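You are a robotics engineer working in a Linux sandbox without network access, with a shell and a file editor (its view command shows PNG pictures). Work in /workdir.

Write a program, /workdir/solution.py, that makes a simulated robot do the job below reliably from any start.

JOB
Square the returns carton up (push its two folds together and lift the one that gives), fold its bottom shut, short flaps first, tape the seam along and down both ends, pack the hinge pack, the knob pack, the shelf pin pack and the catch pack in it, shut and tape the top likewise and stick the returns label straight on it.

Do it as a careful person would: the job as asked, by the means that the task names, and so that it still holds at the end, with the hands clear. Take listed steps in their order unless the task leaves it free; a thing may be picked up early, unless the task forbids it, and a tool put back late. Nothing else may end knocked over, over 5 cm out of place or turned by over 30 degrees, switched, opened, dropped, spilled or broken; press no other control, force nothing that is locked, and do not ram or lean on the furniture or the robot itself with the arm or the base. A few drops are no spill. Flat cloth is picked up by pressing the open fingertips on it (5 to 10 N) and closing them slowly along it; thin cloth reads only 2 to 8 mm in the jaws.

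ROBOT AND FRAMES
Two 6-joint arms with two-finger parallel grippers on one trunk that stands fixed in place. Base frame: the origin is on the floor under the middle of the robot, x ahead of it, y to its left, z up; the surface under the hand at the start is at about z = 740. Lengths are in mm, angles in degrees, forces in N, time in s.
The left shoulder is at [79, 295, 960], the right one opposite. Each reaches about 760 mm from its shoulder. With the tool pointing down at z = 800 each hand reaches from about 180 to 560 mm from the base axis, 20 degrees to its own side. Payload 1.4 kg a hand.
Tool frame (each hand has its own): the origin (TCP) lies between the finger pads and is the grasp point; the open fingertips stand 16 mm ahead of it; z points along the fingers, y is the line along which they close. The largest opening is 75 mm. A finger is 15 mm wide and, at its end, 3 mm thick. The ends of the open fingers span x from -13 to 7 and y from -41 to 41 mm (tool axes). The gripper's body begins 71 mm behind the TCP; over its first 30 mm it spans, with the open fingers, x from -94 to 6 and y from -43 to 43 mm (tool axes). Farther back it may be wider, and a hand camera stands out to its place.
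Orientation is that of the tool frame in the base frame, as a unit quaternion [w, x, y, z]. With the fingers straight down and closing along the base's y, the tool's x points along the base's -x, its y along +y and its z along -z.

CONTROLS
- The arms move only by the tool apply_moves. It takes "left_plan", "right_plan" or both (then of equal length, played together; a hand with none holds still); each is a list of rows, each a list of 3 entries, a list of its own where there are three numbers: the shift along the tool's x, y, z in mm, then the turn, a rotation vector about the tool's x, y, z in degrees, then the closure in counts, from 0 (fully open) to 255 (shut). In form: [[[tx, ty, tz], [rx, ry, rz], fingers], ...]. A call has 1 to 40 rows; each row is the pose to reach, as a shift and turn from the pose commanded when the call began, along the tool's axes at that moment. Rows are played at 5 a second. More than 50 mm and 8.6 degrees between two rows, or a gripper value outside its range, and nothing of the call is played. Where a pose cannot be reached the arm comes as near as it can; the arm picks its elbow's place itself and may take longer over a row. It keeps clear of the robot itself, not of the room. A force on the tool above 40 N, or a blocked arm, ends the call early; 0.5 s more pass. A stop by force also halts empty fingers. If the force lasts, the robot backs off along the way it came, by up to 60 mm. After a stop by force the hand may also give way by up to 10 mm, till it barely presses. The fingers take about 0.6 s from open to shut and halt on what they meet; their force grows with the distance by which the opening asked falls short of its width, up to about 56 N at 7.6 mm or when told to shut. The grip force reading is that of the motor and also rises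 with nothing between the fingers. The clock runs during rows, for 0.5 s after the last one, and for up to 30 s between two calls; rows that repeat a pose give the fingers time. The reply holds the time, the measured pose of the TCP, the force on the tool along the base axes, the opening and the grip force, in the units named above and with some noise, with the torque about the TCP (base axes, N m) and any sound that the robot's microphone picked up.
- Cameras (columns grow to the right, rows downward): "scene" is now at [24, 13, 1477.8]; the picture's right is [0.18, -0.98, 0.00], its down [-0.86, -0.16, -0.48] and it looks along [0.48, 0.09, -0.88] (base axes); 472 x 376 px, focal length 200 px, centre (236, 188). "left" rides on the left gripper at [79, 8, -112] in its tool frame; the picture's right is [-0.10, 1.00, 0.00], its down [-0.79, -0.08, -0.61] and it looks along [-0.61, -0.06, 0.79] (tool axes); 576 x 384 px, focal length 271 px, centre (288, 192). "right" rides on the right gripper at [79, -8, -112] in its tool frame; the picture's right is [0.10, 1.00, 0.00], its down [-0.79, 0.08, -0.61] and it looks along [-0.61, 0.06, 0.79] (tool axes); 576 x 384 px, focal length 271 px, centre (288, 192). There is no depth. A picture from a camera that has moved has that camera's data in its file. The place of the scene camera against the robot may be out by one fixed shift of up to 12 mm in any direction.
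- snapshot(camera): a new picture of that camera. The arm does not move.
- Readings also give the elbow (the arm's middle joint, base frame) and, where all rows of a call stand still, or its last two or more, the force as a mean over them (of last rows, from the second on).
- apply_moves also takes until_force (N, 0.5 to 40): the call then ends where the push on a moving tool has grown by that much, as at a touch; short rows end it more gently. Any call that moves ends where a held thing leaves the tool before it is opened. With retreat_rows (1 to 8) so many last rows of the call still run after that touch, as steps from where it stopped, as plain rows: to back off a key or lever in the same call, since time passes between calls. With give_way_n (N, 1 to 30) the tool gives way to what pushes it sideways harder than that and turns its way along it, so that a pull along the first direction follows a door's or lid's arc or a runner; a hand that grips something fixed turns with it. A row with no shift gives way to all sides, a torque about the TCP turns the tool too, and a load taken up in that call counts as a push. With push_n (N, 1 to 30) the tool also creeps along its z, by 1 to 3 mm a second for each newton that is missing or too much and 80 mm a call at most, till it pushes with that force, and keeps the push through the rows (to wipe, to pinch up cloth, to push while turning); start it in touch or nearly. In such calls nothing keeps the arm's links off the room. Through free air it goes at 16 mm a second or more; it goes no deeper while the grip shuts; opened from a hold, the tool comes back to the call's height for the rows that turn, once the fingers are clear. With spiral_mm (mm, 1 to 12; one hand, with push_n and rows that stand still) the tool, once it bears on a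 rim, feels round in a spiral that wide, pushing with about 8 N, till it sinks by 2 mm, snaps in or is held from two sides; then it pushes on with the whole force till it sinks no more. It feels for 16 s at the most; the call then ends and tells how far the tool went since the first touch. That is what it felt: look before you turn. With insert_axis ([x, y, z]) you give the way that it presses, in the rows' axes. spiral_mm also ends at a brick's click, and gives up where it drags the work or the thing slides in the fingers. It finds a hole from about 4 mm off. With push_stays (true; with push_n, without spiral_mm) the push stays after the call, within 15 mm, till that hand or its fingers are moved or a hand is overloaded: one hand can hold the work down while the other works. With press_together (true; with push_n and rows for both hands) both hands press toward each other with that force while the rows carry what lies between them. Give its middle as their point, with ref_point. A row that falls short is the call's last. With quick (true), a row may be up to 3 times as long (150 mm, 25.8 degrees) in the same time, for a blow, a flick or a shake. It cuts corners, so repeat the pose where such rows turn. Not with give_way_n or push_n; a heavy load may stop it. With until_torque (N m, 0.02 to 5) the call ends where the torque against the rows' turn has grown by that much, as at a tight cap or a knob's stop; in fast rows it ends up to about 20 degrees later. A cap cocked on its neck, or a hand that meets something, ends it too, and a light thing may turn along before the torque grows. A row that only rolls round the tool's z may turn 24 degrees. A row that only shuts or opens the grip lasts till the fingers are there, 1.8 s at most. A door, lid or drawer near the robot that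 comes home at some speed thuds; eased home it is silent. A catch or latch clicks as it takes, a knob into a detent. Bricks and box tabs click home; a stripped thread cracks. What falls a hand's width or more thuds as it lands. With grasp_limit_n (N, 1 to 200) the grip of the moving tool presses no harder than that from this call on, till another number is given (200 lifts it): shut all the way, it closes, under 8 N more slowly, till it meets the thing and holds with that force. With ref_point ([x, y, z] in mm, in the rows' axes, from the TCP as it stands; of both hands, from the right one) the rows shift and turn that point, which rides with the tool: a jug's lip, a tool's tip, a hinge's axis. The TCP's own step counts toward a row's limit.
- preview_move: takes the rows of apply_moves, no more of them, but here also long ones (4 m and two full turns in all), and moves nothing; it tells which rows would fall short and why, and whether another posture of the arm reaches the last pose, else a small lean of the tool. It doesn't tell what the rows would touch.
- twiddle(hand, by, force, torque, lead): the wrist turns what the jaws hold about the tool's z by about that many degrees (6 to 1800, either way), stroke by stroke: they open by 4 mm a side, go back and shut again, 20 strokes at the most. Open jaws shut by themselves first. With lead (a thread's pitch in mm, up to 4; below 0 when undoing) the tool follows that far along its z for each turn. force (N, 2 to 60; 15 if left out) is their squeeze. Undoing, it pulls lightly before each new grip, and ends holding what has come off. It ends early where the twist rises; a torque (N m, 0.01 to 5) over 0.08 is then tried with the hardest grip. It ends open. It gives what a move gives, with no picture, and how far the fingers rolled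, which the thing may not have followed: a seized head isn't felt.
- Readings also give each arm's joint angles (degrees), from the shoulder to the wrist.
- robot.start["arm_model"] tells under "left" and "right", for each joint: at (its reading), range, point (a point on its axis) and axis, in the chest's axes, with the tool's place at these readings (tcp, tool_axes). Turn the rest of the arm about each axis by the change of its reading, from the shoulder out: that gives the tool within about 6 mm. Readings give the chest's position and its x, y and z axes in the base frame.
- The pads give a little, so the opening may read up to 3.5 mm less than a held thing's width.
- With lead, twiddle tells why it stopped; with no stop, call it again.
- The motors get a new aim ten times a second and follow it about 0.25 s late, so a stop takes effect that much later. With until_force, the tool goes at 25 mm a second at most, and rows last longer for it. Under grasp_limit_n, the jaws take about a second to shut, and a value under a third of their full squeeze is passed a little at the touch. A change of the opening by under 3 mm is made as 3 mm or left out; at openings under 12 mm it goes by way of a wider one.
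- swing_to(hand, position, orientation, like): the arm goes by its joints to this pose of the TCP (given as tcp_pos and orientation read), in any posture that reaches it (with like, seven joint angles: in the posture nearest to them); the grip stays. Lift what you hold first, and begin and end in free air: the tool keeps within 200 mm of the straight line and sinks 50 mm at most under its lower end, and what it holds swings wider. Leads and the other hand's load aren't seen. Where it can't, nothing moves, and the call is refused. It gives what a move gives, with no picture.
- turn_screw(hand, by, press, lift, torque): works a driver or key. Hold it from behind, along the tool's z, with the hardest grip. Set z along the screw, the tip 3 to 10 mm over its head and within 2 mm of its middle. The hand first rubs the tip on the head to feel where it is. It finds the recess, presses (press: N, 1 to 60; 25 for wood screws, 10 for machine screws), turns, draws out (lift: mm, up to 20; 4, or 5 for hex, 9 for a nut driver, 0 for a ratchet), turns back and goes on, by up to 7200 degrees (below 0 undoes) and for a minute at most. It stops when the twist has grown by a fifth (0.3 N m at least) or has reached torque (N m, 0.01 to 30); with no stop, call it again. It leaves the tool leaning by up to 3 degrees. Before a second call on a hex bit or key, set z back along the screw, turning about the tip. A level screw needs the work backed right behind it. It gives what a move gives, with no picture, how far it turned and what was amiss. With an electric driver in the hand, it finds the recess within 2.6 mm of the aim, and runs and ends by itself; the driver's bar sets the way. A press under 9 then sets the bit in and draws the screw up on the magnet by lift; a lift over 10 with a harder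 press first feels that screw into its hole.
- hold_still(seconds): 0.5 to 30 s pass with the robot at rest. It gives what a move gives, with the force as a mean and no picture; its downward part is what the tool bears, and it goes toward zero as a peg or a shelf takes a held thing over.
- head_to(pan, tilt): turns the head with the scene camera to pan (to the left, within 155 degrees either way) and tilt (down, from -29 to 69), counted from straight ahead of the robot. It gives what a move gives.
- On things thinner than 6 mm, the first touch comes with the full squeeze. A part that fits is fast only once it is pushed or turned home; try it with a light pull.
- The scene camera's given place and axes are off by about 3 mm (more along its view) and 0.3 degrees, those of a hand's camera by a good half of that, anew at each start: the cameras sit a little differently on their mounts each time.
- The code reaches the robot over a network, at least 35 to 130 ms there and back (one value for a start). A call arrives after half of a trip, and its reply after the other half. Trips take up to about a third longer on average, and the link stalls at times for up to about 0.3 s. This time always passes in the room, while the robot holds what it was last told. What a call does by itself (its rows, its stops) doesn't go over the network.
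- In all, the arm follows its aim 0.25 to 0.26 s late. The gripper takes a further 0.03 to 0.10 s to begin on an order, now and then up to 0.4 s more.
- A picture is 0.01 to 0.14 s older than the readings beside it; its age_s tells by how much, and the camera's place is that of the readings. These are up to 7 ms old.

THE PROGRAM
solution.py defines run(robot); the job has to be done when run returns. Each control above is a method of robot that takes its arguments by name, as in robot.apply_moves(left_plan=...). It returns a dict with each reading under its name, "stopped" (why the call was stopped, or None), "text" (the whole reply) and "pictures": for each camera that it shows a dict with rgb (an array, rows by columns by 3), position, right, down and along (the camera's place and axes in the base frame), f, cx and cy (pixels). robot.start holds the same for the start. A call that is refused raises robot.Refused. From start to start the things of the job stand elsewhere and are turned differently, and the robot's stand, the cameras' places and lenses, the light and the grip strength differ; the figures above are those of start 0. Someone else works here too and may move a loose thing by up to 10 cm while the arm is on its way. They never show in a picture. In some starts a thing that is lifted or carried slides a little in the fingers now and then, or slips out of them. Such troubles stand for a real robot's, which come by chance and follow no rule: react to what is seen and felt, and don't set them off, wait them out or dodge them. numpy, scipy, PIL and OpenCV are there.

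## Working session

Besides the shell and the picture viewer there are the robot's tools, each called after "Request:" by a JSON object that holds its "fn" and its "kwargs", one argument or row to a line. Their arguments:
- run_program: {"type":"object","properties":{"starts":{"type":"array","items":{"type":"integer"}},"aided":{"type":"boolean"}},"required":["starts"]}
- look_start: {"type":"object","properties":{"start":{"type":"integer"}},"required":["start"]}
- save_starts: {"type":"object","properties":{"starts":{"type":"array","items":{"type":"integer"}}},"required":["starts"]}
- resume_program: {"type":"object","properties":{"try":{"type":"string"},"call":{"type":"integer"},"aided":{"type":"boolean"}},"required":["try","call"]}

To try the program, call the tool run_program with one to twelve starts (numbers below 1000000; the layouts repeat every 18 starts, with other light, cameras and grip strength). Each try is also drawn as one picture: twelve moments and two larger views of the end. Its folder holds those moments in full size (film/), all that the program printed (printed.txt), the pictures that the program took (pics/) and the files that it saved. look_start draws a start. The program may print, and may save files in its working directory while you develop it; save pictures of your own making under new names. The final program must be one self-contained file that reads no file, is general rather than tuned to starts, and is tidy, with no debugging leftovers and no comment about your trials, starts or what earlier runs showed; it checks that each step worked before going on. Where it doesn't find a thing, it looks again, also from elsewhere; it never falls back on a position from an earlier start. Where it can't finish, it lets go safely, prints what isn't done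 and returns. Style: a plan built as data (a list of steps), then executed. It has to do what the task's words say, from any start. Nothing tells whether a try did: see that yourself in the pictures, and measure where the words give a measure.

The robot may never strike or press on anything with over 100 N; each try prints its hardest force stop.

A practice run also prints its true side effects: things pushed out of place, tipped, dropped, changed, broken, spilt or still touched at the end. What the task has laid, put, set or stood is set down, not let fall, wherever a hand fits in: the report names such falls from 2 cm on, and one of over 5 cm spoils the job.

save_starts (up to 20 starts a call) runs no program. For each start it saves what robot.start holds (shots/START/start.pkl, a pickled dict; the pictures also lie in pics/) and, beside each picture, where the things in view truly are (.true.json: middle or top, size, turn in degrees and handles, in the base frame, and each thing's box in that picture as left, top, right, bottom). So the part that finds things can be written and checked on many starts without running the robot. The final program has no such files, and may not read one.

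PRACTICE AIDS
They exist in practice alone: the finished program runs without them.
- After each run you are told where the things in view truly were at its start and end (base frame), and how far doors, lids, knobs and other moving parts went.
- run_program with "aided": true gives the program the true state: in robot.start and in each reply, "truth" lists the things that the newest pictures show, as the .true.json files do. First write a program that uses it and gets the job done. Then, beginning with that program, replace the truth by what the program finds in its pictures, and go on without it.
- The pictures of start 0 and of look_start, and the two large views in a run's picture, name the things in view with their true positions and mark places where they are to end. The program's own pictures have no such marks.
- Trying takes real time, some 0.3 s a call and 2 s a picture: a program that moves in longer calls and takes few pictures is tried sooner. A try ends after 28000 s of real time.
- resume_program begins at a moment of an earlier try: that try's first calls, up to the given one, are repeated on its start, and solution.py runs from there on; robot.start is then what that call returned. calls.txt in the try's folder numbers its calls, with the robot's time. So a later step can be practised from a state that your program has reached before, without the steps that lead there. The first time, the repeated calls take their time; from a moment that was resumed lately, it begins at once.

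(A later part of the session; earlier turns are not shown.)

```bash
cd /workdir; ls; ls src dev; wc -l src/*; cat mk; cat dev/dg.py
```

```text
bak
dev
dr
drall
lg
mk
pics
runs
shots
solution.py
src
start0
sv
v
dev:
__pycache__
ba.py
ba1.py
ba2.py
base0.py
calall.py
core.py
dbg.py
design.py
dg.py
dry.py
f.py
fitarm.py
fitfk.py
fitk.py
gunm.py
hyp.py
lay.py
lib1.py
lk.py
m.py
orth18.py
outl.py
packs.py
park.py
shape.py
srch1.py
srch2.py
srch3.py
srch4.py
srch5.py
srch6.py
st.py
state
sv.py
tips.py
tmp1.py
top.py
two.py
why.py
z.py

src:
__pycache__
a_geo.py
b_arm.py
c_rig.py
d_things.py
e_plan.py
f_see.py
g_fit.py
h_look.py
i_steps.py
      0 src/__pycache__
    176 src/a_geo.py
    112 src/b_arm.py
    160 src/c_rig.py
    132 src/d_things.py
    172 src/e_plan.py
    179 src/f_see.py
    155 src/g_fit.py
    140 src/h_look.py
    718 src/i_steps.py
   1944 total
#!/bin/bash
# mk RUN CALL FROM TO : solution.py that resumes
cat > /workdir/solution.py <<EOF
import sys; sys.path.insert(0,'/workdir/dev')
from dg import *
def run(robot):
    g=D(robot); L,R=g.hands; g.watching=${W:-True}; g.cheat=${C:-True}
    $( [ "$1" != "-" ] && echo "g.resume('$1',$2)" )
    ${PRE}
    steps(g,*ALL[$3:$4]); print(g.reading['clock'])
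    ${POST}
    away(g)
EOF
# debugging layer over the tidy sources
import sys,pickle,os,time,glob,builtins,zlib
sys.path.insert(0,'/workdir/src')
import importlib
for _m in sorted(glob.glob('/workdir/src/?_*.py')): _last=importlib.import_module(os.path.basename(_m)[:-3]); globals().update({k:v for k,v in vars(_last).items() if not k.startswith('__')})
DRY=os.environ.get('DRY')
def log(*a,**k):
    with open('log.txt','a') as f: builtins.print(*a,file=f)
if not DRY: print=log
np.set_printoptions(precision=1,suppress=True,linewidth=220)
cv2.setNumThreads(1)
I=lambda v:' '.join('%.0f'%x for x in v)
TRUE={'carton':'returns carton','tape gun':'red tape gun','leaflet':'carton leaflet'}
TB={0:(540,-148),1:(495,-248),2:(537,-197),3:(539,-254),4:(632,-204),5:(547,-153),6:(634,-202),7:(543,-250),8:(588,-95),9:(536,-202),10:(502,-100),11:(546,-99),12:(536,-101),13:(547,-101),14:(583,-96),15:(584,-201),16:(540,-253),17:(546,-205)}
class Spy:
    def __init__(s,robot):
        s.r=robot; s.start=robot.start; s.Refused=robot.Refused; s.n=0; s.truth={}; s.fresh={}; s.note(robot.start,0)
    def note(s,r,snap):
        if not snap: s.fresh={}
        if r.get('truth') is not None and (snap or not s.truth): s.fresh.update({t['name']:t for t in r['truth']}); s.truth.update(s.fresh)
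    def __getattr__(s,name):
        def f(**kw):
            r=getattr(s.r,name)(**kw)
            if name!='preview_move': s.n+=1
            if name=='snapshot' and 'heard' in r.get('text',''): print('    (between calls)',[l for l in r['text'].split('\n') if 'heard' in l])
            s.note(r,name=='snapshot'); return r
        return f
def slim(p):
    q=copy.copy(p); q.hand=None
    for k in('edges','wide_edges','halved'): vars(q).pop(k,None)
    return q
def true_carton(T,old,gauge):
    """the carton by the truth, in the convention nearest to the old one"""
    W={k.split()[2]:t for k,t in T.items() if k.endswith('wall')}; out=[]
    for k,t in W.items():
        c,z=vec(*t['centre']),unit(vec(*t['axis'])); e=unit(vec(*t['pivot'])-c); a=180-t['now'] if k=='back' else t['now']
        if k=='back': u=e; d=rot(z,a)@u; n=np.cross(z,u); m=c-80*d-2*n
        else: d=e if k=='left' else -e; u=rot(z,-a)@d; sg=1 if k=='left' else -1; m=c+sg*110*u+sg*2*np.cross(d,z)
        out.append((m,u,z,d))
    if not out: return None
    m,x,z,d=np.mean(out,axis=0); x0,z0=x,z
    z=z*np.sign(z@old.pose.R[:,2]+1e-6); x=x*np.sign(x@old.pose.R[:,0]+1e-6)
    P=Pose(m,axes(z,np.cross(z,x))); c=old.at(gauge@P); d=d*np.sign(d@P.R[:,1]); c.lean=atan2d(d@P.R[:,0],d@P.R[:,1])
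    for k,t in T.items():
        if k.endswith('flap'):
            w=k.split(); end=(1 if w[3]=='bottom' else -1)*int(np.sign(z@z0)); kind=int(w[2] in('front','back'))
            side=(1 if w[2] in('right','back') else -1)*int(np.sign(np.cross(z0,x0)@P.R[:,1]) if kind else np.sign(x0@x))
            c.angles[end,kind,side]=t['now']
    return c
class D(Job):
    verbose=False; mem={}; gauge=Pose(); watching=False; cheat=True; looks_=0
    def __init__(s,robot):
        super().__init__(Spy(robot)); s.t0=time.time()
    SKIP=('robot','reading','t0','mem','verbose','watching','cheat')
    def keep(s):
        if DRY: return
        s.mem[s.robot.n]=zlib.compress(pickle.dumps((s.robot.truth,{k:v for k,v in s.__dict__.items() if k not in s.SKIP})))
        with open('states.pk','ab') as f: pickle.dump((s.robot.n,s.mem[s.robot.n]),f)
    def mark(s,n):
        if DRY: return print('=',n,end=' ') if n not in('slide','stand_up','shift','park_gun') else print('=',n,I(s.carton.pose.p if n!='park_gun' else s.gun.pose.p),I([(s.carton if n!='park_gun' else s.gun).pose.yaw]),end=' ')
        s.keep(); print(f'== {n} at call {s.robot.n}, clock {s.reading["clock"]:.0f}, real {time.time()-s.t0:.0f}, cpu {time.process_time():.0f}')
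    def resume(s,run,call):
        with open(glob.glob(f'/workdir/runs/{run}*/states.pk')[0],'rb') as f:
            while f.peek(1):
                k,v=pickle.load(f)
                if k<=call: s.mem[k]=v
        if not DRY:
            with open('states.pk','wb') as f:
                for kv in s.mem.items(): pickle.dump(kv,f)
        T,rest=pickle.loads(zlib.decompress(s.mem[max(s.mem)])); s.robot.n=call; s.robot.truth=T; s.__dict__.update(rest)
        for h in s.hands:
            if DRY: s.robot.r.set(h)
            else: h.update(s.reading)
        return s
    def play(s,rows,options):
        for hand,ws in rows.items():
            m=min(hand.arm.inverse(w.pose)[1] for w in ws)
            if m<2: print('  !! room',hand.name,round(m,1))
        try: super().play(rows,options)
        except Failure:
            for hand in rows: s.show(hand)
            print('    STOP',s.robot.n,(s.reading['stopped'] or s.reading['text'])[:300]); s.keep(); raise
        if s.verbose:
            for hand in rows: s.show(hand)
        known=('clock','left_','right_','chest','head pan','left joints','right joints','stopped','stops so far')
        ex=[l for l in s.reading['text'].split('\n') if l and not l.startswith(known)]
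        if ex: print('    TEXT',s.robot.n,ex)
        s.keep()
    def plan(s,hand,stages,what,**o):
        poses,cost=choose(hand,stages,**o)
        if cost>LOUD:
            r=[hand.arm.inverse(p) for p in poses]
            c=[st.clearance(hand,q[None])[0] for (q,_),st in zip(r,stages)]
            print(f'  plan {hand.name[0]} {what}: cost {cost:.0f} room {I([x[1] for x in r])} clear {I(c)}')
        if cost>=1e3: raise Failure(f"the {hand.name} hand has no room to {what}")
        return poses
    def plan_grip(s,stages,what,hands=None):
        cost,hand=min(((rate(hand,stages),hand) for hand in hands or s.hands),key=lambda o:o[0].min()); i=cost.argmin()
        if cost[i]>LOUD:
            al=[((st.poses+sh)[i],st) for st in stages for sh in st.shifts]
            r=[hand.arm.inverse(p) for p,st in al]
            c=[st.clearance(hand,q[None])[0] for (q,_),(_,st) in zip(r,al)]
            print(f'  grip {hand.name[0]} {what}: cost {cost[i]:.0f} room {I([x[1] for x in r])} clear {I(c)}')
        if cost[i]>=1e3: raise Failure(f"no hand has room to {what}")
        return hand,[st.poses[i] for st in stages]
    def show(s,hand):
        p=hand.pose(); a=hand.aim.pose
        print(f"[{s.robot.n}] {hand.name[0]} p={I(p.p)} e={I(p.p-a.p)}|{I(rotvec(p.R@a.R.T))} F={I(hand.force)} g={hand.gap:.0f}/{hand.squeeze:.0f} q={I(hand.q)}")
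    def snap(s,c,name):
        if not DRY: p=s.picture(c); cv2.imwrite(name+'.png',p.rgb[:,:,::-1]); pickle.dump(slim(p),open(name+'.pkl','wb'))
    def true(s,th,T=None):
        T=s.robot.fresh if T is None else T
        if th.name=='carton': return true_carton(T,th,s.gauge)
        t=T.get(TRUE.get(th.name,th.name))
        if t and 'centre' in t:
            tw=th.at(s.gauge@level(*t['centre'],t['yaw'])); tw.tilt=t.get('tilt')
            if th.turn==90 and tw.pose.R[:,0]@th.pose.R[:,0]<0: tw.pose=tw.pose@Pose(R=rot(Z,180))
            return tw
    def tell(s,th,tr):
        o=f'{th.name[:6]} {I(th.pose.p)} y{th.pose.yaw:.0f}'
        up=lambda c:[c.lean,*list(c.angles.values())[:4]]
        if th.name=='carton': o+=' ['+I(up(th))+']'
        if tr:
            o+=f' ERR {I(th.pose.p-tr.pose.p)}|{I(rotvec(th.pose.R@tr.pose.R.T))}'+(f' tilt{tr.tilt}' if getattr(tr,'tilt',0) else '')
            if th.name=='carton': o+=' ['+I(np.subtract(up(th),up(tr)))+']'
        return o
    def accept(s,thing,found,share,pictures):
        tr=s.true(found) if s.things and hasattr(s,'surveyed') else None
        if hasattr(s,'surveyed'):
            with open(f'look{s.robot.n}.pk','wb') as f: pickle.dump(dict(thing=thing,found=found,true=tr,pictures=[slim(p) for p in pictures[-3:]],screens=s.screens(thing),T=s.robot.fresh),f)
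            print(f'   look {s.robot.n} {"".join(p.camera[0] for p in pictures)} {share:.2f}',s.tell(found,tr),'moved',I(thing.pose.distance(found.pose)))
        if s.cheat and tr and thing.name=='carton':
            if max(found.pose.distance(tr.pose))>5 or abs(found.lean-tr.lean)>5 or share<=thing.sure: print('      (truth used)'); found=tr; share=1
        return super().accept(thing,found,share,pictures)
    def survey(s):
        if DRY:
            T=s.robot.truth; s.things=[s.table,s.carton,s.leaflet,s.feeder,s.gun,*s.packs.values()]; s.table.pose=level(*TB[s.robot.r.n],740,0)
            for th in s.things[1:]:
                t=T[TRUE.get(th.name,th.name)]; th.pose=level(*t['centre'],t['yaw'])
            s.carton.pose=s.carton.pose@Pose((80,0,4.5),rot(X,90)); s.aside(); return
        super().survey(); s.surveyed=True
        E=[(th.pose.p,tr.pose.p) for th in s.things[3:] for tr in [s.true(th,s.robot.truth)] if tr]
        if E:
            a,b=np.array(E).transpose(1,0,2); w=np.array([1,3,.5,.5,.5,.5])[:len(a)]; ca,cb=w@a/w.sum(),w@b/w.sum(); da,db=(a-ca)[:,:2],(b-cb)[:,:2]
            yaw=atan2d(w@(db[:,0]*da[:,1]-db[:,1]*da[:,0]),w@(da*db).sum(1)); s.gauge=Pose(ca*(1,1,0),rot(Z,yaw))@Pose(-cb*(1,1,0))
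            print('  gauge',I((ca-cb)),'%.1f'%yaw,'errs',' '.join('%.0f'%norm(th.pose.p-tr.pose.p) for th in s.things[1:] for tr in [s.true(th,s.robot.truth)] if tr))
    def look(s,thing): return Pose() if DRY else super().look(thing)
    def glance(s,thing): return True if DRY else super().glance(thing)
    def check_grip(s,hand):
        if DRY: return 0,0
        r=super().check_grip(hand); print('      slip',I(r),'gap %.1f/%.0f'%(hand.gap,hand.squeeze)); return r
    def watch(s,tag):
        if DRY or not s.watching: return
        s.robot.snapshot(camera='scene'); c=s.true(s.carton)
        print('   ##',s.robot.n,tag,c and s.tell(c,None),c and 'z '+I(c.pose.R[:,2]*100),'F',I(s.left.force),'|',I(s.right.force))
    def pick(s,hand,thing,pose):
        if DRY: s.robot.r.width[hand.name]=thing.width-2
        r=super().pick(hand,thing,pose)
        if DRY: s.robot.r.width[hand.name]=0
        return r
LOUD=int(os.environ.get('LOUD',30))
def away(g): g.robot.head_to(pan=150,tilt=-20)
def steps(g,*names):
    for n in names:
        n=(n,) if isinstance(n,str) else n
        for k in range(4):
            try: getattr(g,n[0])(*n[1:]); break
            except Moved as e: print('  MOVED',e)
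            except Failure as e: print('  FAILED',n[0],e); return False
            except Exception: import traceback; print(traceback.format_exc()[-900:]); return False
        g.mark(' '.join(map(str,n)))
    return True
ALL=['survey','park_gun','make_room','slide','square','stand_up','tip_short',('fold_short',142),('fold_long',1),('fold_long',-1),'crease_long','tape','lay_over','set_upright',*[('stow',k) for k in SLOTS],'shift','tip_short',('fold_short',134),('fold_long',1),('fold_long',-1),'crease_long','tape','stick_label','return_gun']wc: src/__pycache__: Is a directory
```

```bash
cd /workdir; cat src/a_geo.py src/b_arm.py src/c_rig.py
```

```text
import copy
import functools
import itertools
import math
import re

import cv2
import numpy as np
from scipy import ndimage, optimize, spatial
from scipy.spatial.transform import Rotation

X, Y, Z = np.eye(3)
HANDS = ("left", "right")


class Failure(Exception):
    """A step did not work."""


class Moved(Failure):
    """A thing is not where the step was planned for."""


# ---------------------------------------------------------------- geometry

def vec(*a):
    return np.array(a, float)


def norm(v):
    return np.linalg.norm(v, axis=-1)


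def unit(v):
    v = np.asarray(v, float)
    return v / norm(v)[..., None]


def sind(a):
    return np.sin(np.radians(a))


def cosd(a):
    return np.cos(np.radians(a))


def atan2d(y, x):
    return np.degrees(np.arctan2(y, x))


def wrap(a, period=360.0):
    return (a + period / 2) % period - period / 2


def heading(v):
    return atan2d(v[..., 1], v[..., 0])


def line(a, b, count):
    return np.linspace(np.array(a, float), np.array(b, float), count)


def grid(*ranges):
    """All combinations of the values, as one array for each range."""
    return np.array(list(itertools.product(*ranges)), float).T


def rot(axis, deg):
    x, y, z = unit(axis)
    k = np.array([[0, -z, y], [z, 0, -x], [-y, x, 0]])
    a = np.radians(np.asarray(deg, float))[..., None, None]
    return np.eye(3) + np.sin(a) * k + (1 - np.cos(a)) * (k @ k)


def spin(R, v):
    return (R @ np.asarray(v, float)[..., None])[..., 0]


def rotvec(R):
    return np.degrees(Rotation.from_matrix(R).as_rotvec())


def from_rotvec(v):
    return Rotation.from_rotvec(np.radians(v)).as_matrix()


def axes(z, y):
    """The frame with this z axis whose y axis is nearest to y."""
    z = unit(z)
    x = unit(np.cross(y, z))
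    return np.stack(np.broadcast_arrays(x, np.cross(z, x), z), axis=-1)


class Pose:
    """A rigid placement, or an array of them."""

    def __init__(self, p=(0, 0, 0), R=np.eye(3)):
        self.p, self.R = np.array(p, float), np.array(R, float)

    def __matmul__(self, other):
        if isinstance(other, Pose):
            return Pose(self @ other.p, self.R @ other.R)
        if self.R.ndim == 2:
            return np.asarray(other, float) @ self.R.T + self.p
        return spin(self.R, other) + self.p

    def __add__(self, shift):
        return Pose(self.p + shift, self.R)

    def __sub__(self, shift):
        return Pose(self.p - shift, self.R)

    def __getitem__(self, index):
        shape = np.broadcast_shapes(self.p.shape[:-1], self.R.shape[:-2])
        return Pose(np.broadcast_to(self.p, shape + (3,))[index], np.broadcast_to(self.R, shape + (3, 3))[index])

    @property
    def yaw(self):
        return heading(self.R[..., 0])

    def inv(self):
        back = np.swapaxes(self.R, -1, -2)
        return Pose(-spin(back, self.p), back)

    def turned(self, axis, deg, about):
        R = rot(axis, deg)
        return Pose(about + spin(R, self.p - about), R @ self.R)

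    def toward(self, other, part, point=(0, 0, 0)):
        """Part of the way to the other pose; the given point of the frame goes straight."""
        R = self.R @ from_rotvec(rotvec(self.R.T @ other.R) * part)
        return placed(point, (self @ point) * (1 - part) + (other @ point) * part, R)

    def distance(self, other):
        return norm(self.p - other.p), norm(rotvec(self.R.T @ other.R))


def placed(point, where, R):
    """The pose with orientation R that has its own point at where."""
    return Pose(np.asarray(where, float) - spin(R, point), R)


def level(x, y, z, yaw):
    return Pose(np.stack(np.broadcast_arrays(x, y, z), axis=-1), rot(Z, yaw))


def dots(points):
    """The points as balls without a radius."""
    return np.concatenate([points, 0 * points[..., :1]], axis=-1)


def carried(pose, balls):
    """Balls (x, y, z, radius) that are given in the frame of the pose, or of each of many."""
    points = balls[:, :3] @ np.swapaxes(pose.R, -1, -2) + pose.p[..., None, :]
    return np.concatenate([points, np.broadcast_to(balls[:, 3:], points.shape[:-1] + (1,))], axis=-1)


class Block:
    """An oriented box. With more than four sides it looks like the cylinder along z that fits in it."""

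    def __init__(self, pose, size, sides=4):
        self.pose, self.half, self.sides = pose, np.array(size, float) / 2, sides

    def at(self, frame):
        return Block(frame @ self.pose, 2 * self.half, self.sides)

    def gaps(self, balls):
        d = np.abs(self.pose.inv() @ balls[..., :3]) - self.half
        return norm(np.maximum(d, 0)) + np.minimum(d.max(axis=-1), 0) - balls[..., 3]

    def balls(self, spacing=25.0):
        """Points that fill the box, in the frame that its pose is given in."""
        return dots(self.pose @ grid(*[np.linspace(-h, h, 1 + math.ceil(2 * h / spacing)) for h in self.half]).T)


DOWN = axes(-Z, Y)
from a_geo import *


# ---------------------------------------------------------------- the arms

TIP = vec(-1, 0, 16)


def finger_outline():
    """Points on the edges of one finger, whose pad lies in the plane y = 0."""
    levels = [(16, -8, 7, 3), (0, -25, 8, 7), (-20, -45, 9, 14), (-35, -66, 10, 22), (-48, -95, 10, 30),
              (-66, -95, 10, 30)]
    points = []
    for a, b in zip(levels, levels[1:]):
        for z, back, front, thick in line(a, b, 3)[:2]:
            for x in np.linspace(back, front, 2 + int((front - back) / 30)):
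                points += [(x, 0, z, 0), (x, thick, z, 0)]
    return np.array(points)


FINGER = finger_outline()
GRIPPER = np.array([(x, y, -78, 8) for x in np.linspace(-86, -2, 5) for y in np.linspace(-37, 37, 4)]
                   + [(-44, 0, z, 30) for z in (-105, -125, -145, -166)] + [(-82, 0, -98, 14)]
                   + [(x, 0, -123, 5) for x in (0, 15, 30, 45, 60)], float)


class Arm:
    """Closed-form kinematics of one arm. Joint angles are in degrees; arrays of postures are allowed."""
    LOW = vec(-148, -88, 2, -88, 2, -118)
    HIGH = vec(173, 118, 175, 88, 178, 118)
    HUB, UPPER, FORE, CRANK, WRIST = 19.9, 264.1, 252.3, 13.82, 74.0
    TOOL = vec(43.95, 0, 166.3)
    # Degrees for each N m: how far the motors give, and how far the links bend beyond the motors' readings.
    GIVE, FLEX = vec(0.29, 0.16, 0.2, 2.9, 3.8, 4.8), vec(0.05, 0.04, 0.07, 0.5, 0.8, 0.8)

    def __init__(self, hand):
        self.side = 1 if hand == "right" else -1
        self.base = Pose((60, -300 * self.side, 959.6))

    def joints(self, q):
        """Shoulder, elbow, wrist pitch joint and wrist centre."""
        out = rot(Z, self.side * q[..., 0])[..., 0]
        pitch = np.cumsum(q[..., 1:4], axis=-1) - (0, self.CRANK, 0)
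        points = [out * self.HUB]
        for k, length in enumerate((self.UPPER, self.FORE, self.WRIST)):
            points.append(points[-1] + length * (out * sind(pitch[..., k, None]) + Z * cosd(pitch[..., k, None])))
        return [self.base @ point for point in points]

    def forward(self, q):
        s = self.side
        R = (self.base.R @ rot(Z, s * q[..., 0]) @ rot(Y, q[..., 1:4].sum(-1) - 180) @ rot(X, s * (90 - q[..., 4]))
             @ DOWN @ rot(Z, s * q[..., 5]))
        return Pose(self.joints(q)[3] + R @ self.TOOL, R)

    def inverse(self, pose):
        """Joint angles for the pose, and the degrees left to the nearest joint stop."""
        s, pose = self.side, self.base.inv() @ pose
        w = pose.p - pose.R @ self.TOOL
        swing = heading(w)
        R = rot(Z, -swing) @ pose.R
        yaw = np.degrees(np.arcsin(np.clip(R[..., 1, 2], -1, 1)))
        pitch = atan2d(R[..., 0, 2], R[..., 2, 2]) % 360
        r = norm(w[..., :2]) - self.HUB - self.WRIST * sind(pitch)
        z = w[..., 2] - self.WRIST * cosd(pitch)
        c = (r * r + z * z - self.UPPER ** 2 - self.FORE ** 2) / (2 * self.UPPER * self.FORE)
        bend = np.degrees(np.arccos(np.clip(c, -1, 1)))
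        upper = atan2d(r, z) - atan2d(self.FORE * sind(bend), self.UPPER + self.FORE * cosd(bend))
        elbow = bend + self.CRANK
        q = np.stack([s * swing, upper, elbow, pitch - upper - elbow, 90 - s * yaw,
                      s * atan2d(R[..., 1, 0], R[..., 1, 1])], axis=-1)
        return q, self.room(q) - 200 * np.maximum(0, c - 1)

    def room(self, q):
        return np.minimum(np.minimum(q - self.LOW, self.HIGH - q).min(axis=-1), q[..., 2] - self.CRANK - 15)

    def torques(self, q, points, forces):
        """The torque about each joint (columns) of each force at its point (rows)."""
        s = self.side
        shoulder, elbow, wrist, centre = self.joints(q)
        swing = rot(Z, s * q[0])
        nod = swing @ rot(Y, q[1:4].sum() - 180)
        turns = np.array([s * Z, *[swing @ Y] * 3, -s * nod @ X, -s * nod @ rot(X, s * (90 - q[4])) @ Z])
        levers = np.array(points)[:, None] - (self.base.p, shoulder, elbow, wrist, centre, centre)
        return (np.cross(levers, np.array(forces)[:, None]) * turns).sum(axis=-1) / 1000

    def sag(self, q):
        """How far the links bend under their own weight."""
        points = *self.joints(q)[1:], self.forward(q) @ (-37, 0, -111)
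        borne = np.arange(6) < vec(2, 3, 4, 6)[:, None]
        return self.FLEX * (self.torques(q, points, np.outer((-12, -9, -4, -9), Z)) * borne).sum(axis=0)

    def tool_outline(self, gap):
        finger = FINGER + (0, gap / 2, 0, 0)
        return np.vstack([finger, finger * (1, -1, 1, 1), GRIPPER, [(82, -8 * self.side, -120, 17)]])

    def parts(self, q, gap):
        """The arm and its fingers, as sets of balls whose hulls cover them."""
        finger = FINGER + (0, gap / 2, 0, 0)
        rack = np.array([(x, y, -56, 2) for x in (-90, 12) for y in (-gap / 2 - 33, gap / 2 + 33)])
        parts = [finger, finger * (1, -1, 1, 1), rack, *np.split(self.tool_outline(gap)[2 * len(finger):], (20, 25))]
        return [carried(self.forward(q), part) for part in parts] + np.split(self.outline(q, finger[:0]), (4, 11))

    def outline(self, q, tool):
        """Balls that cover the arm's links, after those that ride with the tool."""
        shoulder, elbow, wrist, centre = self.joints(q)
        back = np.cross(rot(Z, self.side * q[..., 0])[..., 1], centre - wrist) / -self.WRIST
        points = np.concatenate([line(shoulder, elbow, 6)[2:], line(elbow, wrist, 8)[1:],
                                 line(wrist + 30 * back, centre + 65 * back, 3), [centre + 35 * back]])
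        points = np.moveaxis(points, 0, -2)
        radii = np.broadcast_to(np.r_[[45] * 4, np.linspace(72, 45, 7), [34] * 3, 30], points.shape[:-1])
        links = np.concatenate([points, radii[..., None]], axis=-1)
        return np.concatenate([carried(self.forward(q), tool), links], axis=-2)
from b_arm import *


# ---------------------------------------------------------------- moving the hands

class Way:
    """A waypoint: tool pose, finger gap, and a force to exert at a point of the tool."""

    def __init__(self, pose=None, gap=None, push=(0, 0, 0), at=(0, 0, 0)):
        self.pose, self.gap = pose, gap
        self.push, self.at = np.array(push, float), np.array(at, float)

    def within(self, frame):
        return Way(frame @ self.pose, self.gap, frame.R @ self.push, self.at)


class Hand:
    """One arm's readings and command, and what it holds. arm is the true one, nominal is what the readings assume."""

    def __init__(self, name, reading):
        self.name = name
        self.arm, self.nominal = Arm(name), Arm(name)
        self.arm.base = self.nominal.base.turned(Y, -0.9, vec(0, 0, 960)) - 1.2 * Z
        self.offset = np.zeros(6)
        self.let_go()
        self.update(reading)
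        self.sent = self.nominal.forward(self.q)
        self.aim = Way(self.sent, self.gap)
        self.aim.pose = self.pose()

    def hold(self, thing, grip):
        """Notes that the thing rides with the tool, whose pose in the thing's frame is grip."""
        self.thing, self.grip, self.held = thing, grip, thing.at(grip.inv()).balls()
        self.weight, self.weight_at = thing.weight, grip.inv() @ thing.balance

    def let_go(self):
        self.thing, self.held, self.weight, self.weight_at = None, np.zeros((0, 4)), 0.0, np.zeros(3)

    def update(self, reading):
        self.q = np.delete(np.array(reading[self.name + "_joint angles"], float), 2)
        self.gap = reading[self.name + "_finger_gap"]
        self.squeeze = reading[self.name + "_finger_force"]
        self.force = np.array(reading[self.name + "_contact_force"], float)

    def load(self, q, way):
        """The joint torques that it takes to carry the held thing and to push as the waypoint says."""
        return self.arm.torques(q, way.pose @ (way.at, self.weight_at), (way.push, Z * self.weight)).sum(axis=0)

    def posture(self):
        """The links' true angles."""
        q = self.q + self.offset
        return q + self.arm.sag(q) - Arm.FLEX * self.load(q, self.aim)

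    def pose(self):
        return self.arm.forward(self.posture())

    def tool(self, gap=None, touching=False):
        """Balls round the tool and its load. For work by touch, the fingertips may come closer."""
        balls = self.arm.tool_outline(self.gap if gap is None else gap)
        if touching:
            balls[:, 3] -= np.maximum(0, 16 - 0.3 * (TIP[2] - balls[:, 2]))
        return np.vstack([balls, self.held])

    def outline(self, pose=None, gap=None):
        q = self.posture() if pose is None else self.arm.inverse(pose)[0]
        return self.arm.outline(q, self.tool(gap))

    def command(self, way):
        """The pose that the motors have to aim at for the waypoint, with the push and the load's sag."""
        q = self.arm.inverse(way.pose)[0]
        aim = q - self.offset - self.arm.sag(q) + (Arm.GIVE + Arm.FLEX) * self.load(q, way)
        return self.nominal.forward(np.clip(aim, Arm.LOW + 0.5, Arm.HIGH - 0.5))


class Rig:
    """Moves the hands through true poses, allowing for joint offsets and soft joints."""

    def __init__(self, robot):
        self.robot = robot
        self.reading = robot.start
        self.left, self.right = self.hands = [Hand(name, robot.start) for name in HANDS]
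        self.lenses = {camera: np.zeros(6) for camera in HANDS + ("scene",)}
        self.tints = {camera: np.zeros(3) for camera in self.lenses}

    def take(self, reading):
        self.reading = reading
        for hand in self.hands:
            hand.update(reading)
            if hand.thing:
                hand.thing.pose = hand.pose() @ hand.grip.inv()
        return reading

    def other(self, hand):
        return self.right if hand is self.left else self.left

    def go(self, hand, *ways, **options):
        self.move({hand: ways}, **options)

    def move(self, paths, step=30.0, turn=7.0, rest=0, **options):
        """Plays one list of waypoints for each hand given, all equally long."""
        last = {hand: hand.aim for hand in paths}
        rows = {hand: [] for hand in paths}
        for stage in zip(*paths.values()):
            goal, count = {}, 1
            for hand, way in zip(paths, stage):
                a, way = last[hand], way if isinstance(way, Way) else Way(way)
                at = way.at if way.at.any() or not a.push.any() else a.at
                goal[hand] = b = Way(a.pose if way.pose is None else way.pose,
                                     a.gap if way.gap is None else way.gap, way.push, at)
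                shift, angle = a.pose.distance(b.pose)
                shift = max(shift, norm(a.pose @ at - b.pose @ at)) + 2.5 * norm(b.push - a.push)
                count = max(count, math.ceil(shift / step - 1e-6), math.ceil(angle / turn - 1e-6))
            for hand in paths:
                a, b = last[hand], goal[hand]
                rows[hand] += [Way(a.pose.toward(b.pose, part, b.at), b.gap, a.push + (b.push - a.push) * part, b.at)
                               for part in np.arange(1, count + 1) / count]
            last = goal
        self.play({hand: ways + ways[-1:] * rest for hand, ways in rows.items()}, options)

    def play(self, rows, options):
        queue, before = [], {hand: hand.sent for hand in rows}
        for ways in zip(*rows.values()):
            poses = {hand: hand.command(way) for hand, way in zip(rows, ways)}
            sizes = [before[hand].distance(poses[hand]) for hand in rows]
            count = max(1, max(math.ceil(max(shift / 48, angle / 8.3)) for shift, angle in sizes))
            queue += [{hand: (before[hand].toward(poses[hand], k / count), way) for hand, way in zip(rows, ways)}
                      for k in range(1, count + 1)]
            before = poses
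        while queue:
            count = 1
            while count < min(40, len(queue)) and all(
                    hand.sent.distance(queue[count][hand][0])[1] < 160 for hand in rows):
                count += 1
            part, queue = queue[:count], queue[count:]
            plans = {}
            for hand in rows:
                steps = [(hand.sent.inv() @ row[hand][0], row[hand][1].gap) for row in part]
                plans[hand.name + "_plan"] = [[pose.p.tolist(), rotvec(pose.R).tolist(), 255 * max(0, 1 - gap / 75)]
                                              for pose, gap in steps]
            self.take(self.robot.apply_moves(**plans, **options))
            if self.reading["stopped"] or "out of reach" in self.reading["text"]:
                self.halted(part)
                raise Failure("a move was cut short: " + (self.reading["stopped"] or "out of reach"))
            for hand in rows:
                hand.sent, hand.aim = part[-1][hand]

    def halted(self, rows):
        """After a stop the command is the measured pose, or lies on the path as far as the tool got."""
        text = self.reading["stopped"] or self.reading["text"]
        found = re.search(r"row (\d+)", text)
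        rows = rows[:int(found.group(1))] if found else rows
        for hand in rows[0]:
            now = hand.nominal.forward(hand.q)
            path = [(hand.sent, hand.aim)] + [row[hand] for row in rows]
            tries = [(a[0].toward(b[0], part), a[1], b[1], part)
                     for a, b in list(zip(path, path[1:]))[-6:] for part in np.linspace(0, 1, 11)]
            sent, a, b, part = min(tries, key=lambda t: np.dot(t[0].distance(now), (1, 2)))
            hand.sent, hand.aim = sent, Way(a.pose.toward(b.pose, part), b.gap, b.push, b.at)
            if "now the measured" in text:
                hand.sent, hand.aim = now, Way(hand.pose(), b.gap)
```

```bash
cd /workdir; cat src/d_things.py src/e_plan.py
```

```text
from c_rig import *


# ---------------------------------------------------------------- the things of the job

TABLE = 740.0
TRUNK = [Block(Pose((30, 0, 885)), (240, 810, 30)), Block(Pose((15, 5, 1200)), (40, 40, 640))]


def box(middle, size, sides=4):
    return Block(Pose(middle), size, sides)


class Thing:
    """Something on the table. In its own frame, the blocks parts cover it, and the edges of the blocks shown are
    those that pictures show. It has its colour about its point mark, and its looks may be turned by up to turn."""
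    parts = shown = colour = None
    mark, turn, weight, balance = np.zeros(3), 180, 0.0, np.zeros(3)
    spread, sure = (8, 8, 6), 0.68

    def __init__(self, name, pose):
        self.name, self.pose = name, pose

    def at(self, pose):
        twin = copy.copy(self)
        twin.pose = pose
        return twin

    def changed(self, x):
        return self.at(self.pose.turned(Z, x[2], self.pose.p) + (x[0], x[1], 0))

    def blocks(self):
        return [block.at(self.pose) for block in self.parts]

    def looks(self):
        return [block.at(self.pose) for block in self.shown] if self.shown else self.blocks()

    def balls(self, spacing=25.0):
        return np.vstack([block.balls(spacing) for block in self.blocks()])


class Table(Thing):
    """The table, and the wall along its left edge."""
    parts = [box((0, 0, -50), (900, 2000, 100)), box((0, 720, 300), (1400, 100, 1200))]
    shown, turn = [box((0, 0, -12), (700, 1300, 24))], 3


class Leaflet(Thing):
    shown = [Block(Pose((0, -20, 2), rot(X, -30)), (420, 3, 300))]
    parts = shown + [box((0, 30, 0), (420, 60, 130))]
    colour, turn = (0.28, -0.19, -0.23), 45


class Feeder(Thing):
    LABEL = box((0, -26.5, 38), (76, 114, 0.4))
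    parts = [box((0, 3.5, -0.5), (119, 107, 73)), LABEL]
    colour = (-0.47, -0.25, -0.32)


class Pack(Thing):
    turn, squeeze = 90, 22

    def __init__(self, name, size, colour):
        super().__init__(name, Pose(Z * (TABLE + size[2] / 2)))
        self.size, self.width, self.colour, self.parts = vec(*size), size[1], colour, [box((0, 0, 0), size)]


class Gun(Thing):
    """x runs from the handle to the roller, and z is up while the gun lies on its side plate."""
    ROLLER = vec(141, -50.5, 0)
    weight, balance, width, squeeze = 5.0, vec(10, -5, 0), 22, 200
    parts = [box((-90, -18.5, 0), (129, 22, 34)), box((36, 9, 0), (109, 72, 58)), box((36, 9, 0), (72, 109, 58)),
             box((108, -22, 0), (36, 50, 58)), box((141, -45, 0), (24, 35, 58))]
    shown = [box((36.5, 9, 1.3), (107, 107, 47.5), 24), box((36.5, 9, 25.3), (72, 72, 0.4), 18),
             box((140.5, -51, 1.5), (24, 24, 51), 10), Block(Pose((-93.5, -18.5, 0), rot(Y, 90)), (33, 22, 121), 8)]
    colour, mark = (-0.1, 0.55, -0.21), vec(36, 9, 25)


class Carton(Thing):
    """x runs along the seam, z toward the upper end; the origin is midway between the walls.

    lean is the angle by which it is out of square, with the wall at +y shifted toward +x.
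    angles holds how far each flap (end, kind, side) is folded in."""
    FLAP, SPAN = 81.0, (150, 216)
    SHORT, LONG = 0, 1
    spread, sure = (8, 8, 5), 0.5

    def __init__(self, name):
        super().__init__(name, Pose(Z * (TABLE + 6.5), rot(X, 90)))
        self.lean = 88.0
        self.angles = {key: 0.0 for key in itertools.product((1, -1), (self.SHORT, self.LONG), (1, -1))}

    def at(self, pose):
        twin = super().at(pose)
        twin.angles = dict(self.angles)
        return twin

    def changed(self, x):
        """After x, y and the turn may come changes of the height, the lean and the upper flaps' angles."""
        twin, (rise, lean, *flaps) = super().changed(x), np.r_[x[3:], np.zeros(9 - len(x))]
        twin.lean += lean
        lying, u = abs(self.pose.R[2, 1]), self.pose.R[:, 0]
        twin.pose += Z * rise + lying * 80 * (Z * (cosd(twin.lean) - cosd(self.lean)) + u * (sind(twin.lean) - sind(self.lean)))
        for key, angle in zip(self.angles, flaps):
            twin.angles[key] += angle
        return twin

    def wall(self, kind, side):
        """A wall's frame: the origin is in its middle, x is the carton's z, z its outward normal."""
        slanted = rot(Z, -self.lean)
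        out = side * (slanted @ X, Y)[kind]
        middle = side * (110 * X, slanted @ Y * 80)[kind] + 2 * out
        return self.pose @ Pose(middle, np.column_stack([Z, np.cross(out, Z), out]))

    def flap(self, end, kind, side, angle=None):
        """A flap's frame: the origin is mid-hinge, x runs out along it, z is its outward normal."""
        angle = self.angles[end, kind, side] if angle is None else angle
        return self.wall(kind, side) @ Pose(X * end * (49, 53)[kind], rot(Z, 90 - 90 * end) @ rot(Y, angle))

    def fold(self, kind, angle, end=1):
        self.angles.update({(end, kind, side): angle for side in (1, -1)})

    def flip(self):
        """Counts the other end as the upper one."""
        self.pose = self.pose @ Pose(R=rot(X, 180))
        self.angles = {(end, kind, side): self.angles[-end, kind, side * (1 - 2 * kind)] for end, kind, side in self.angles}

    def blocks(self, *without):
        walls = [Block(self.wall(kind, side), ((98, 164, 4), (106, 224, 4))[kind])
                 for kind in (self.SHORT, self.LONG) for side in (1, -1)]
        return walls + [Block(self.flap(*key) @ Pose(X * self.FLAP / 2), (self.FLAP, self.SPAN[key[1]], 4))
                        for key in self.angles if key not in without]
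from d_things import *


# ---------------------------------------------------------------- planning

FAR = 40.0


def clearance(balls, blocks, others=None):
    """The least gap, up to FAR, between each set of balls and the blocks or other balls."""
    flat = balls.reshape(-1, 4)
    gaps = np.full(len(flat), FAR)
    *places, radii = flat.T.copy()
    low, high = places - (radii + FAR), places + (radii + FAR)

    def near(a, b):
        close = (high[2] > a[2]) & (low[2] < b[2])
        for k in (0, 1):
            close &= (high[k] > a[k]) & (low[k] < b[k])
        return np.flatnonzero(close)

    for block in blocks:
        reach = np.abs(block.pose.R) @ block.half
        some = near(block.pose.p - reach, block.pose.p + reach)
        if len(some):
            gaps[some] = np.minimum(gaps[some], block.gaps(flat[some]))
    sizes = np.digitize(others[:, 3], (3, 12, 20)) if others is not None else ()
    for part in [others[sizes == size] for size in set(sizes)]:
        some = near((part[:, :3] - part[:, 3:]).min(axis=0), (part[:, :3] + part[:, 3:]).max(axis=0))
        distance, nearest = spatial.cKDTree(part[:, :3]).query(flat[some, :3], distance_upper_bound=FAR + 90)
        gaps[some] = np.minimum(gaps[some], distance - part[nearest % len(part), 3] - flat[some, 3])
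    return gaps.reshape(balls.shape[:-1]).min(axis=-1)


def strain(room, gap):
    """The cost of a posture that is short of joint room or of clearance."""
    return np.maximum(0, 18 - room) ** 2 / 8 + np.maximum(0, 16 - gap) ** 2 / 4 + 1e3 * ((room < 3) | (gap < 2))


class Stage:
    """Tool poses that would all do at one moment, with a cost for each and what is in the way then.

    The hand must also have room when it is moved by each of the shifts, and with a load that it has yet to take.
    It may come nearer by leeway where what is in the way gives."""

    def __init__(self, poses, cost, blocks, gap=0.0, others=None, shifts=(), load=np.zeros((0, 4)), leeway=0):
        self.poses, self.cost, self.blocks, self.gap, self.others = poses[:], cost, blocks, gap, others
        self.shifts, self.load, self.leeway = [np.zeros(3), *shifts], load, leeway

    def clearance(self, hand, q):
        tool = np.vstack([hand.tool(self.gap, touching=True), self.load])
        return self.leeway + np.concatenate([clearance(hand.arm.outline(q[k:k + 300], tool), self.blocks, self.others)
                                             for k in range(0, len(q), 300)])


def choose(hand, stages, keep=250, smooth=1.0):
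    """The best pose of each stage, such that the arm moves little between them, and the worst cost."""
    layers = []
    for stage in stages:
        q, room = map(np.array, zip(*[hand.arm.inverse(stage.poses + shift) for shift in stage.shifts]))
        cost = stage.cost + strain(room.min(axis=0), FAR)
        best = np.argsort(cost)[:keep * 3]
        cost = cost[best] + strain(90, np.min([stage.clearance(hand, shifted[best]) for shifted in q], axis=0))
        order = np.argsort(cost)[:keep]
        layers.append((best[order], q[0, best[order]], cost[order]))
    total, back = layers[0][2], []
    for (_, before, _), (_, q, cost) in zip(layers, layers[1:]):
        sums = total + smooth * ((q[:, None] - before) ** 2).sum(-1) / 100
        back.append(sums.argmin(axis=1))
        total = cost + sums.min(axis=1)
    picks = [total.argmin()]
    for links in reversed(back):
        picks.insert(0, links[picks[0]])
    return ([stage.poses[layer[0][k]] for stage, layer, k in zip(stages, layers, picks)],
            max(layer[2][k] for layer, k in zip(layers, picks)))


def rate(hand, stages, keep=2000):
    """For stages whose poses go together by their index, as with a grip that is kept: the cost of each index."""
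    postures = [[hand.arm.inverse(stage.poses + shift) for shift in stage.shifts] for stage in stages]
    rooms = [np.min([room for _, room in shifted], axis=0) for shifted in postures]
    cost = sum(stage.cost for stage in stages) + strain(np.min(rooms, axis=0), FAR)
    best, gaps = np.argsort(cost)[:np.clip((cost < 1e3).sum(), 1, keep)], np.zeros(len(cost))
    gaps[best] = np.min([stage.clearance(hand, q[best]) for stage, shifted in zip(stages, postures) for q, _ in shifted], axis=0)
    return cost + strain(90, gaps)


def route(hand, goal, tool, blocks, others):
    """Postures that lead from the hand's aim to the goal posture, clear of everything; None if none is found."""
    arm = hand.arm
    start = arm.inverse(hand.aim.pose)[0]
    ends = arm.outline(np.array([start, goal]), tool)
    slack = clearance(ends, blocks, others)
    if slack[1] < 1 or arm.room(goal) < 1:
        return None

    def length(a, b):
        return np.abs((a - b) * (1.5, 1.5, 1.2, 1, 1, 0.8)).max(axis=-1) + 0.1 * norm(a - b)

    def free(q, wanted):
        balls = arm.outline(q, tool)
        moved = norm(balls[:, None, :, :3] - ends[..., :3])[..., :len(tool)].mean(axis=-1)
        need = np.minimum(wanted, (slack - 1 + 0.15 * moved).min(axis=1))
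        return clearance(balls, blocks, others) >= need

    def joined(a, b, wanted):
        return free(line(a, b, 3 + int(length(a, b) / 4))[1:-1], wanted).all()

    rng = np.random.default_rng(0)
    for wanted, count in ((25, 150), (25, 500), (12, 500), (4, 500)):
        if joined(start, goal, wanted):
            return [goal]
        vias = start + (goal - start) * rng.uniform(0, 1, (count, 1))
        vias += (rng.normal(size=(count, 6)) * (20, 20, 25, 30, 25, 25) - (0, 18, 5, 0, 0, 0)) * rng.uniform(
            0.2, 1.3, (count, 1))
        vias = vias[arm.room(vias) > 8]
        vias = vias[free(vias, wanted + 10)]
        outward, inward = [], []
        for via in vias[np.argsort(length(start, vias) + length(vias, goal))][:count // 6]:
            first, second = joined(start, via, wanted), joined(via, goal, wanted)
            if first and second:
                return [via, goal]
            outward += [via] * bool(first)
            inward += [via] * bool(second)
        pairs = sorted(itertools.product(outward, inward),
                       key=lambda p: length(start, p[0]) + length(*p) + length(p[1], goal))
        for a, b in pairs[:40]:
            if joined(a, b, wanted):
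                return [a, b, goal]
    return None


class Bench(Rig):
    """The robot with what it knows of the things before it."""

    def __init__(self, robot):
        super().__init__(robot)
        self.things = []

    def blocks(self, *without):
        without += self.left.thing, self.right.thing
        return TRUNK + [block for thing in self.things if thing not in without for block in thing.blocks()]

    def plan(self, hand, stages, what, **options):
        poses, cost = choose(hand, stages, **options)
        if cost >= 1e3:
            raise Failure(f"the {hand.name} hand has no room to {what}")
        return poses

    def plan_grip(self, stages, what, hands=None):
        """The hand and its poses that suit all the stages best."""
        cost, hand = min(((rate(hand, stages), hand) for hand in hands or self.hands), key=lambda option: option[0].min())
        if cost.min() >= 1e3:
            raise Failure(f"no hand has room to {what}")
        return hand, [stage.poses[cost.argmin()] for stage in stages]

    def travel(self, hand, pose, gap=None, rest=2, without=()):
        """Takes the hand to the pose through free air."""
        gap = hand.aim.gap if gap is None else gap
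        tool = hand.tool(hand.gap if hand.thing else gap)
        postures = route(hand, hand.arm.inverse(pose)[0], tool, self.blocks(*without), self.other(hand).outline())
        if postures is None:
            raise Failure(f"no free way for the {hand.name} hand")
        ways, before = [], hand.arm.inverse(hand.aim.pose)[0]
        for q in postures:
            poses = hand.arm.forward(line(before, q, 60))
            steps = [poses[k].distance(poses[k + 1]) for k in range(59)]
            count = math.ceil(max(np.max(steps, axis=0) * 59 / (40, 8)) + 0.01)
            ways += [Way(hand.arm.forward(posture), gap) for posture in line(before, q, count + 1)[1:]]
            ways += ways[-1:] * (rest if q is postures[-1] else 1)
            before = q
        self.play({hand: ways}, {})
```

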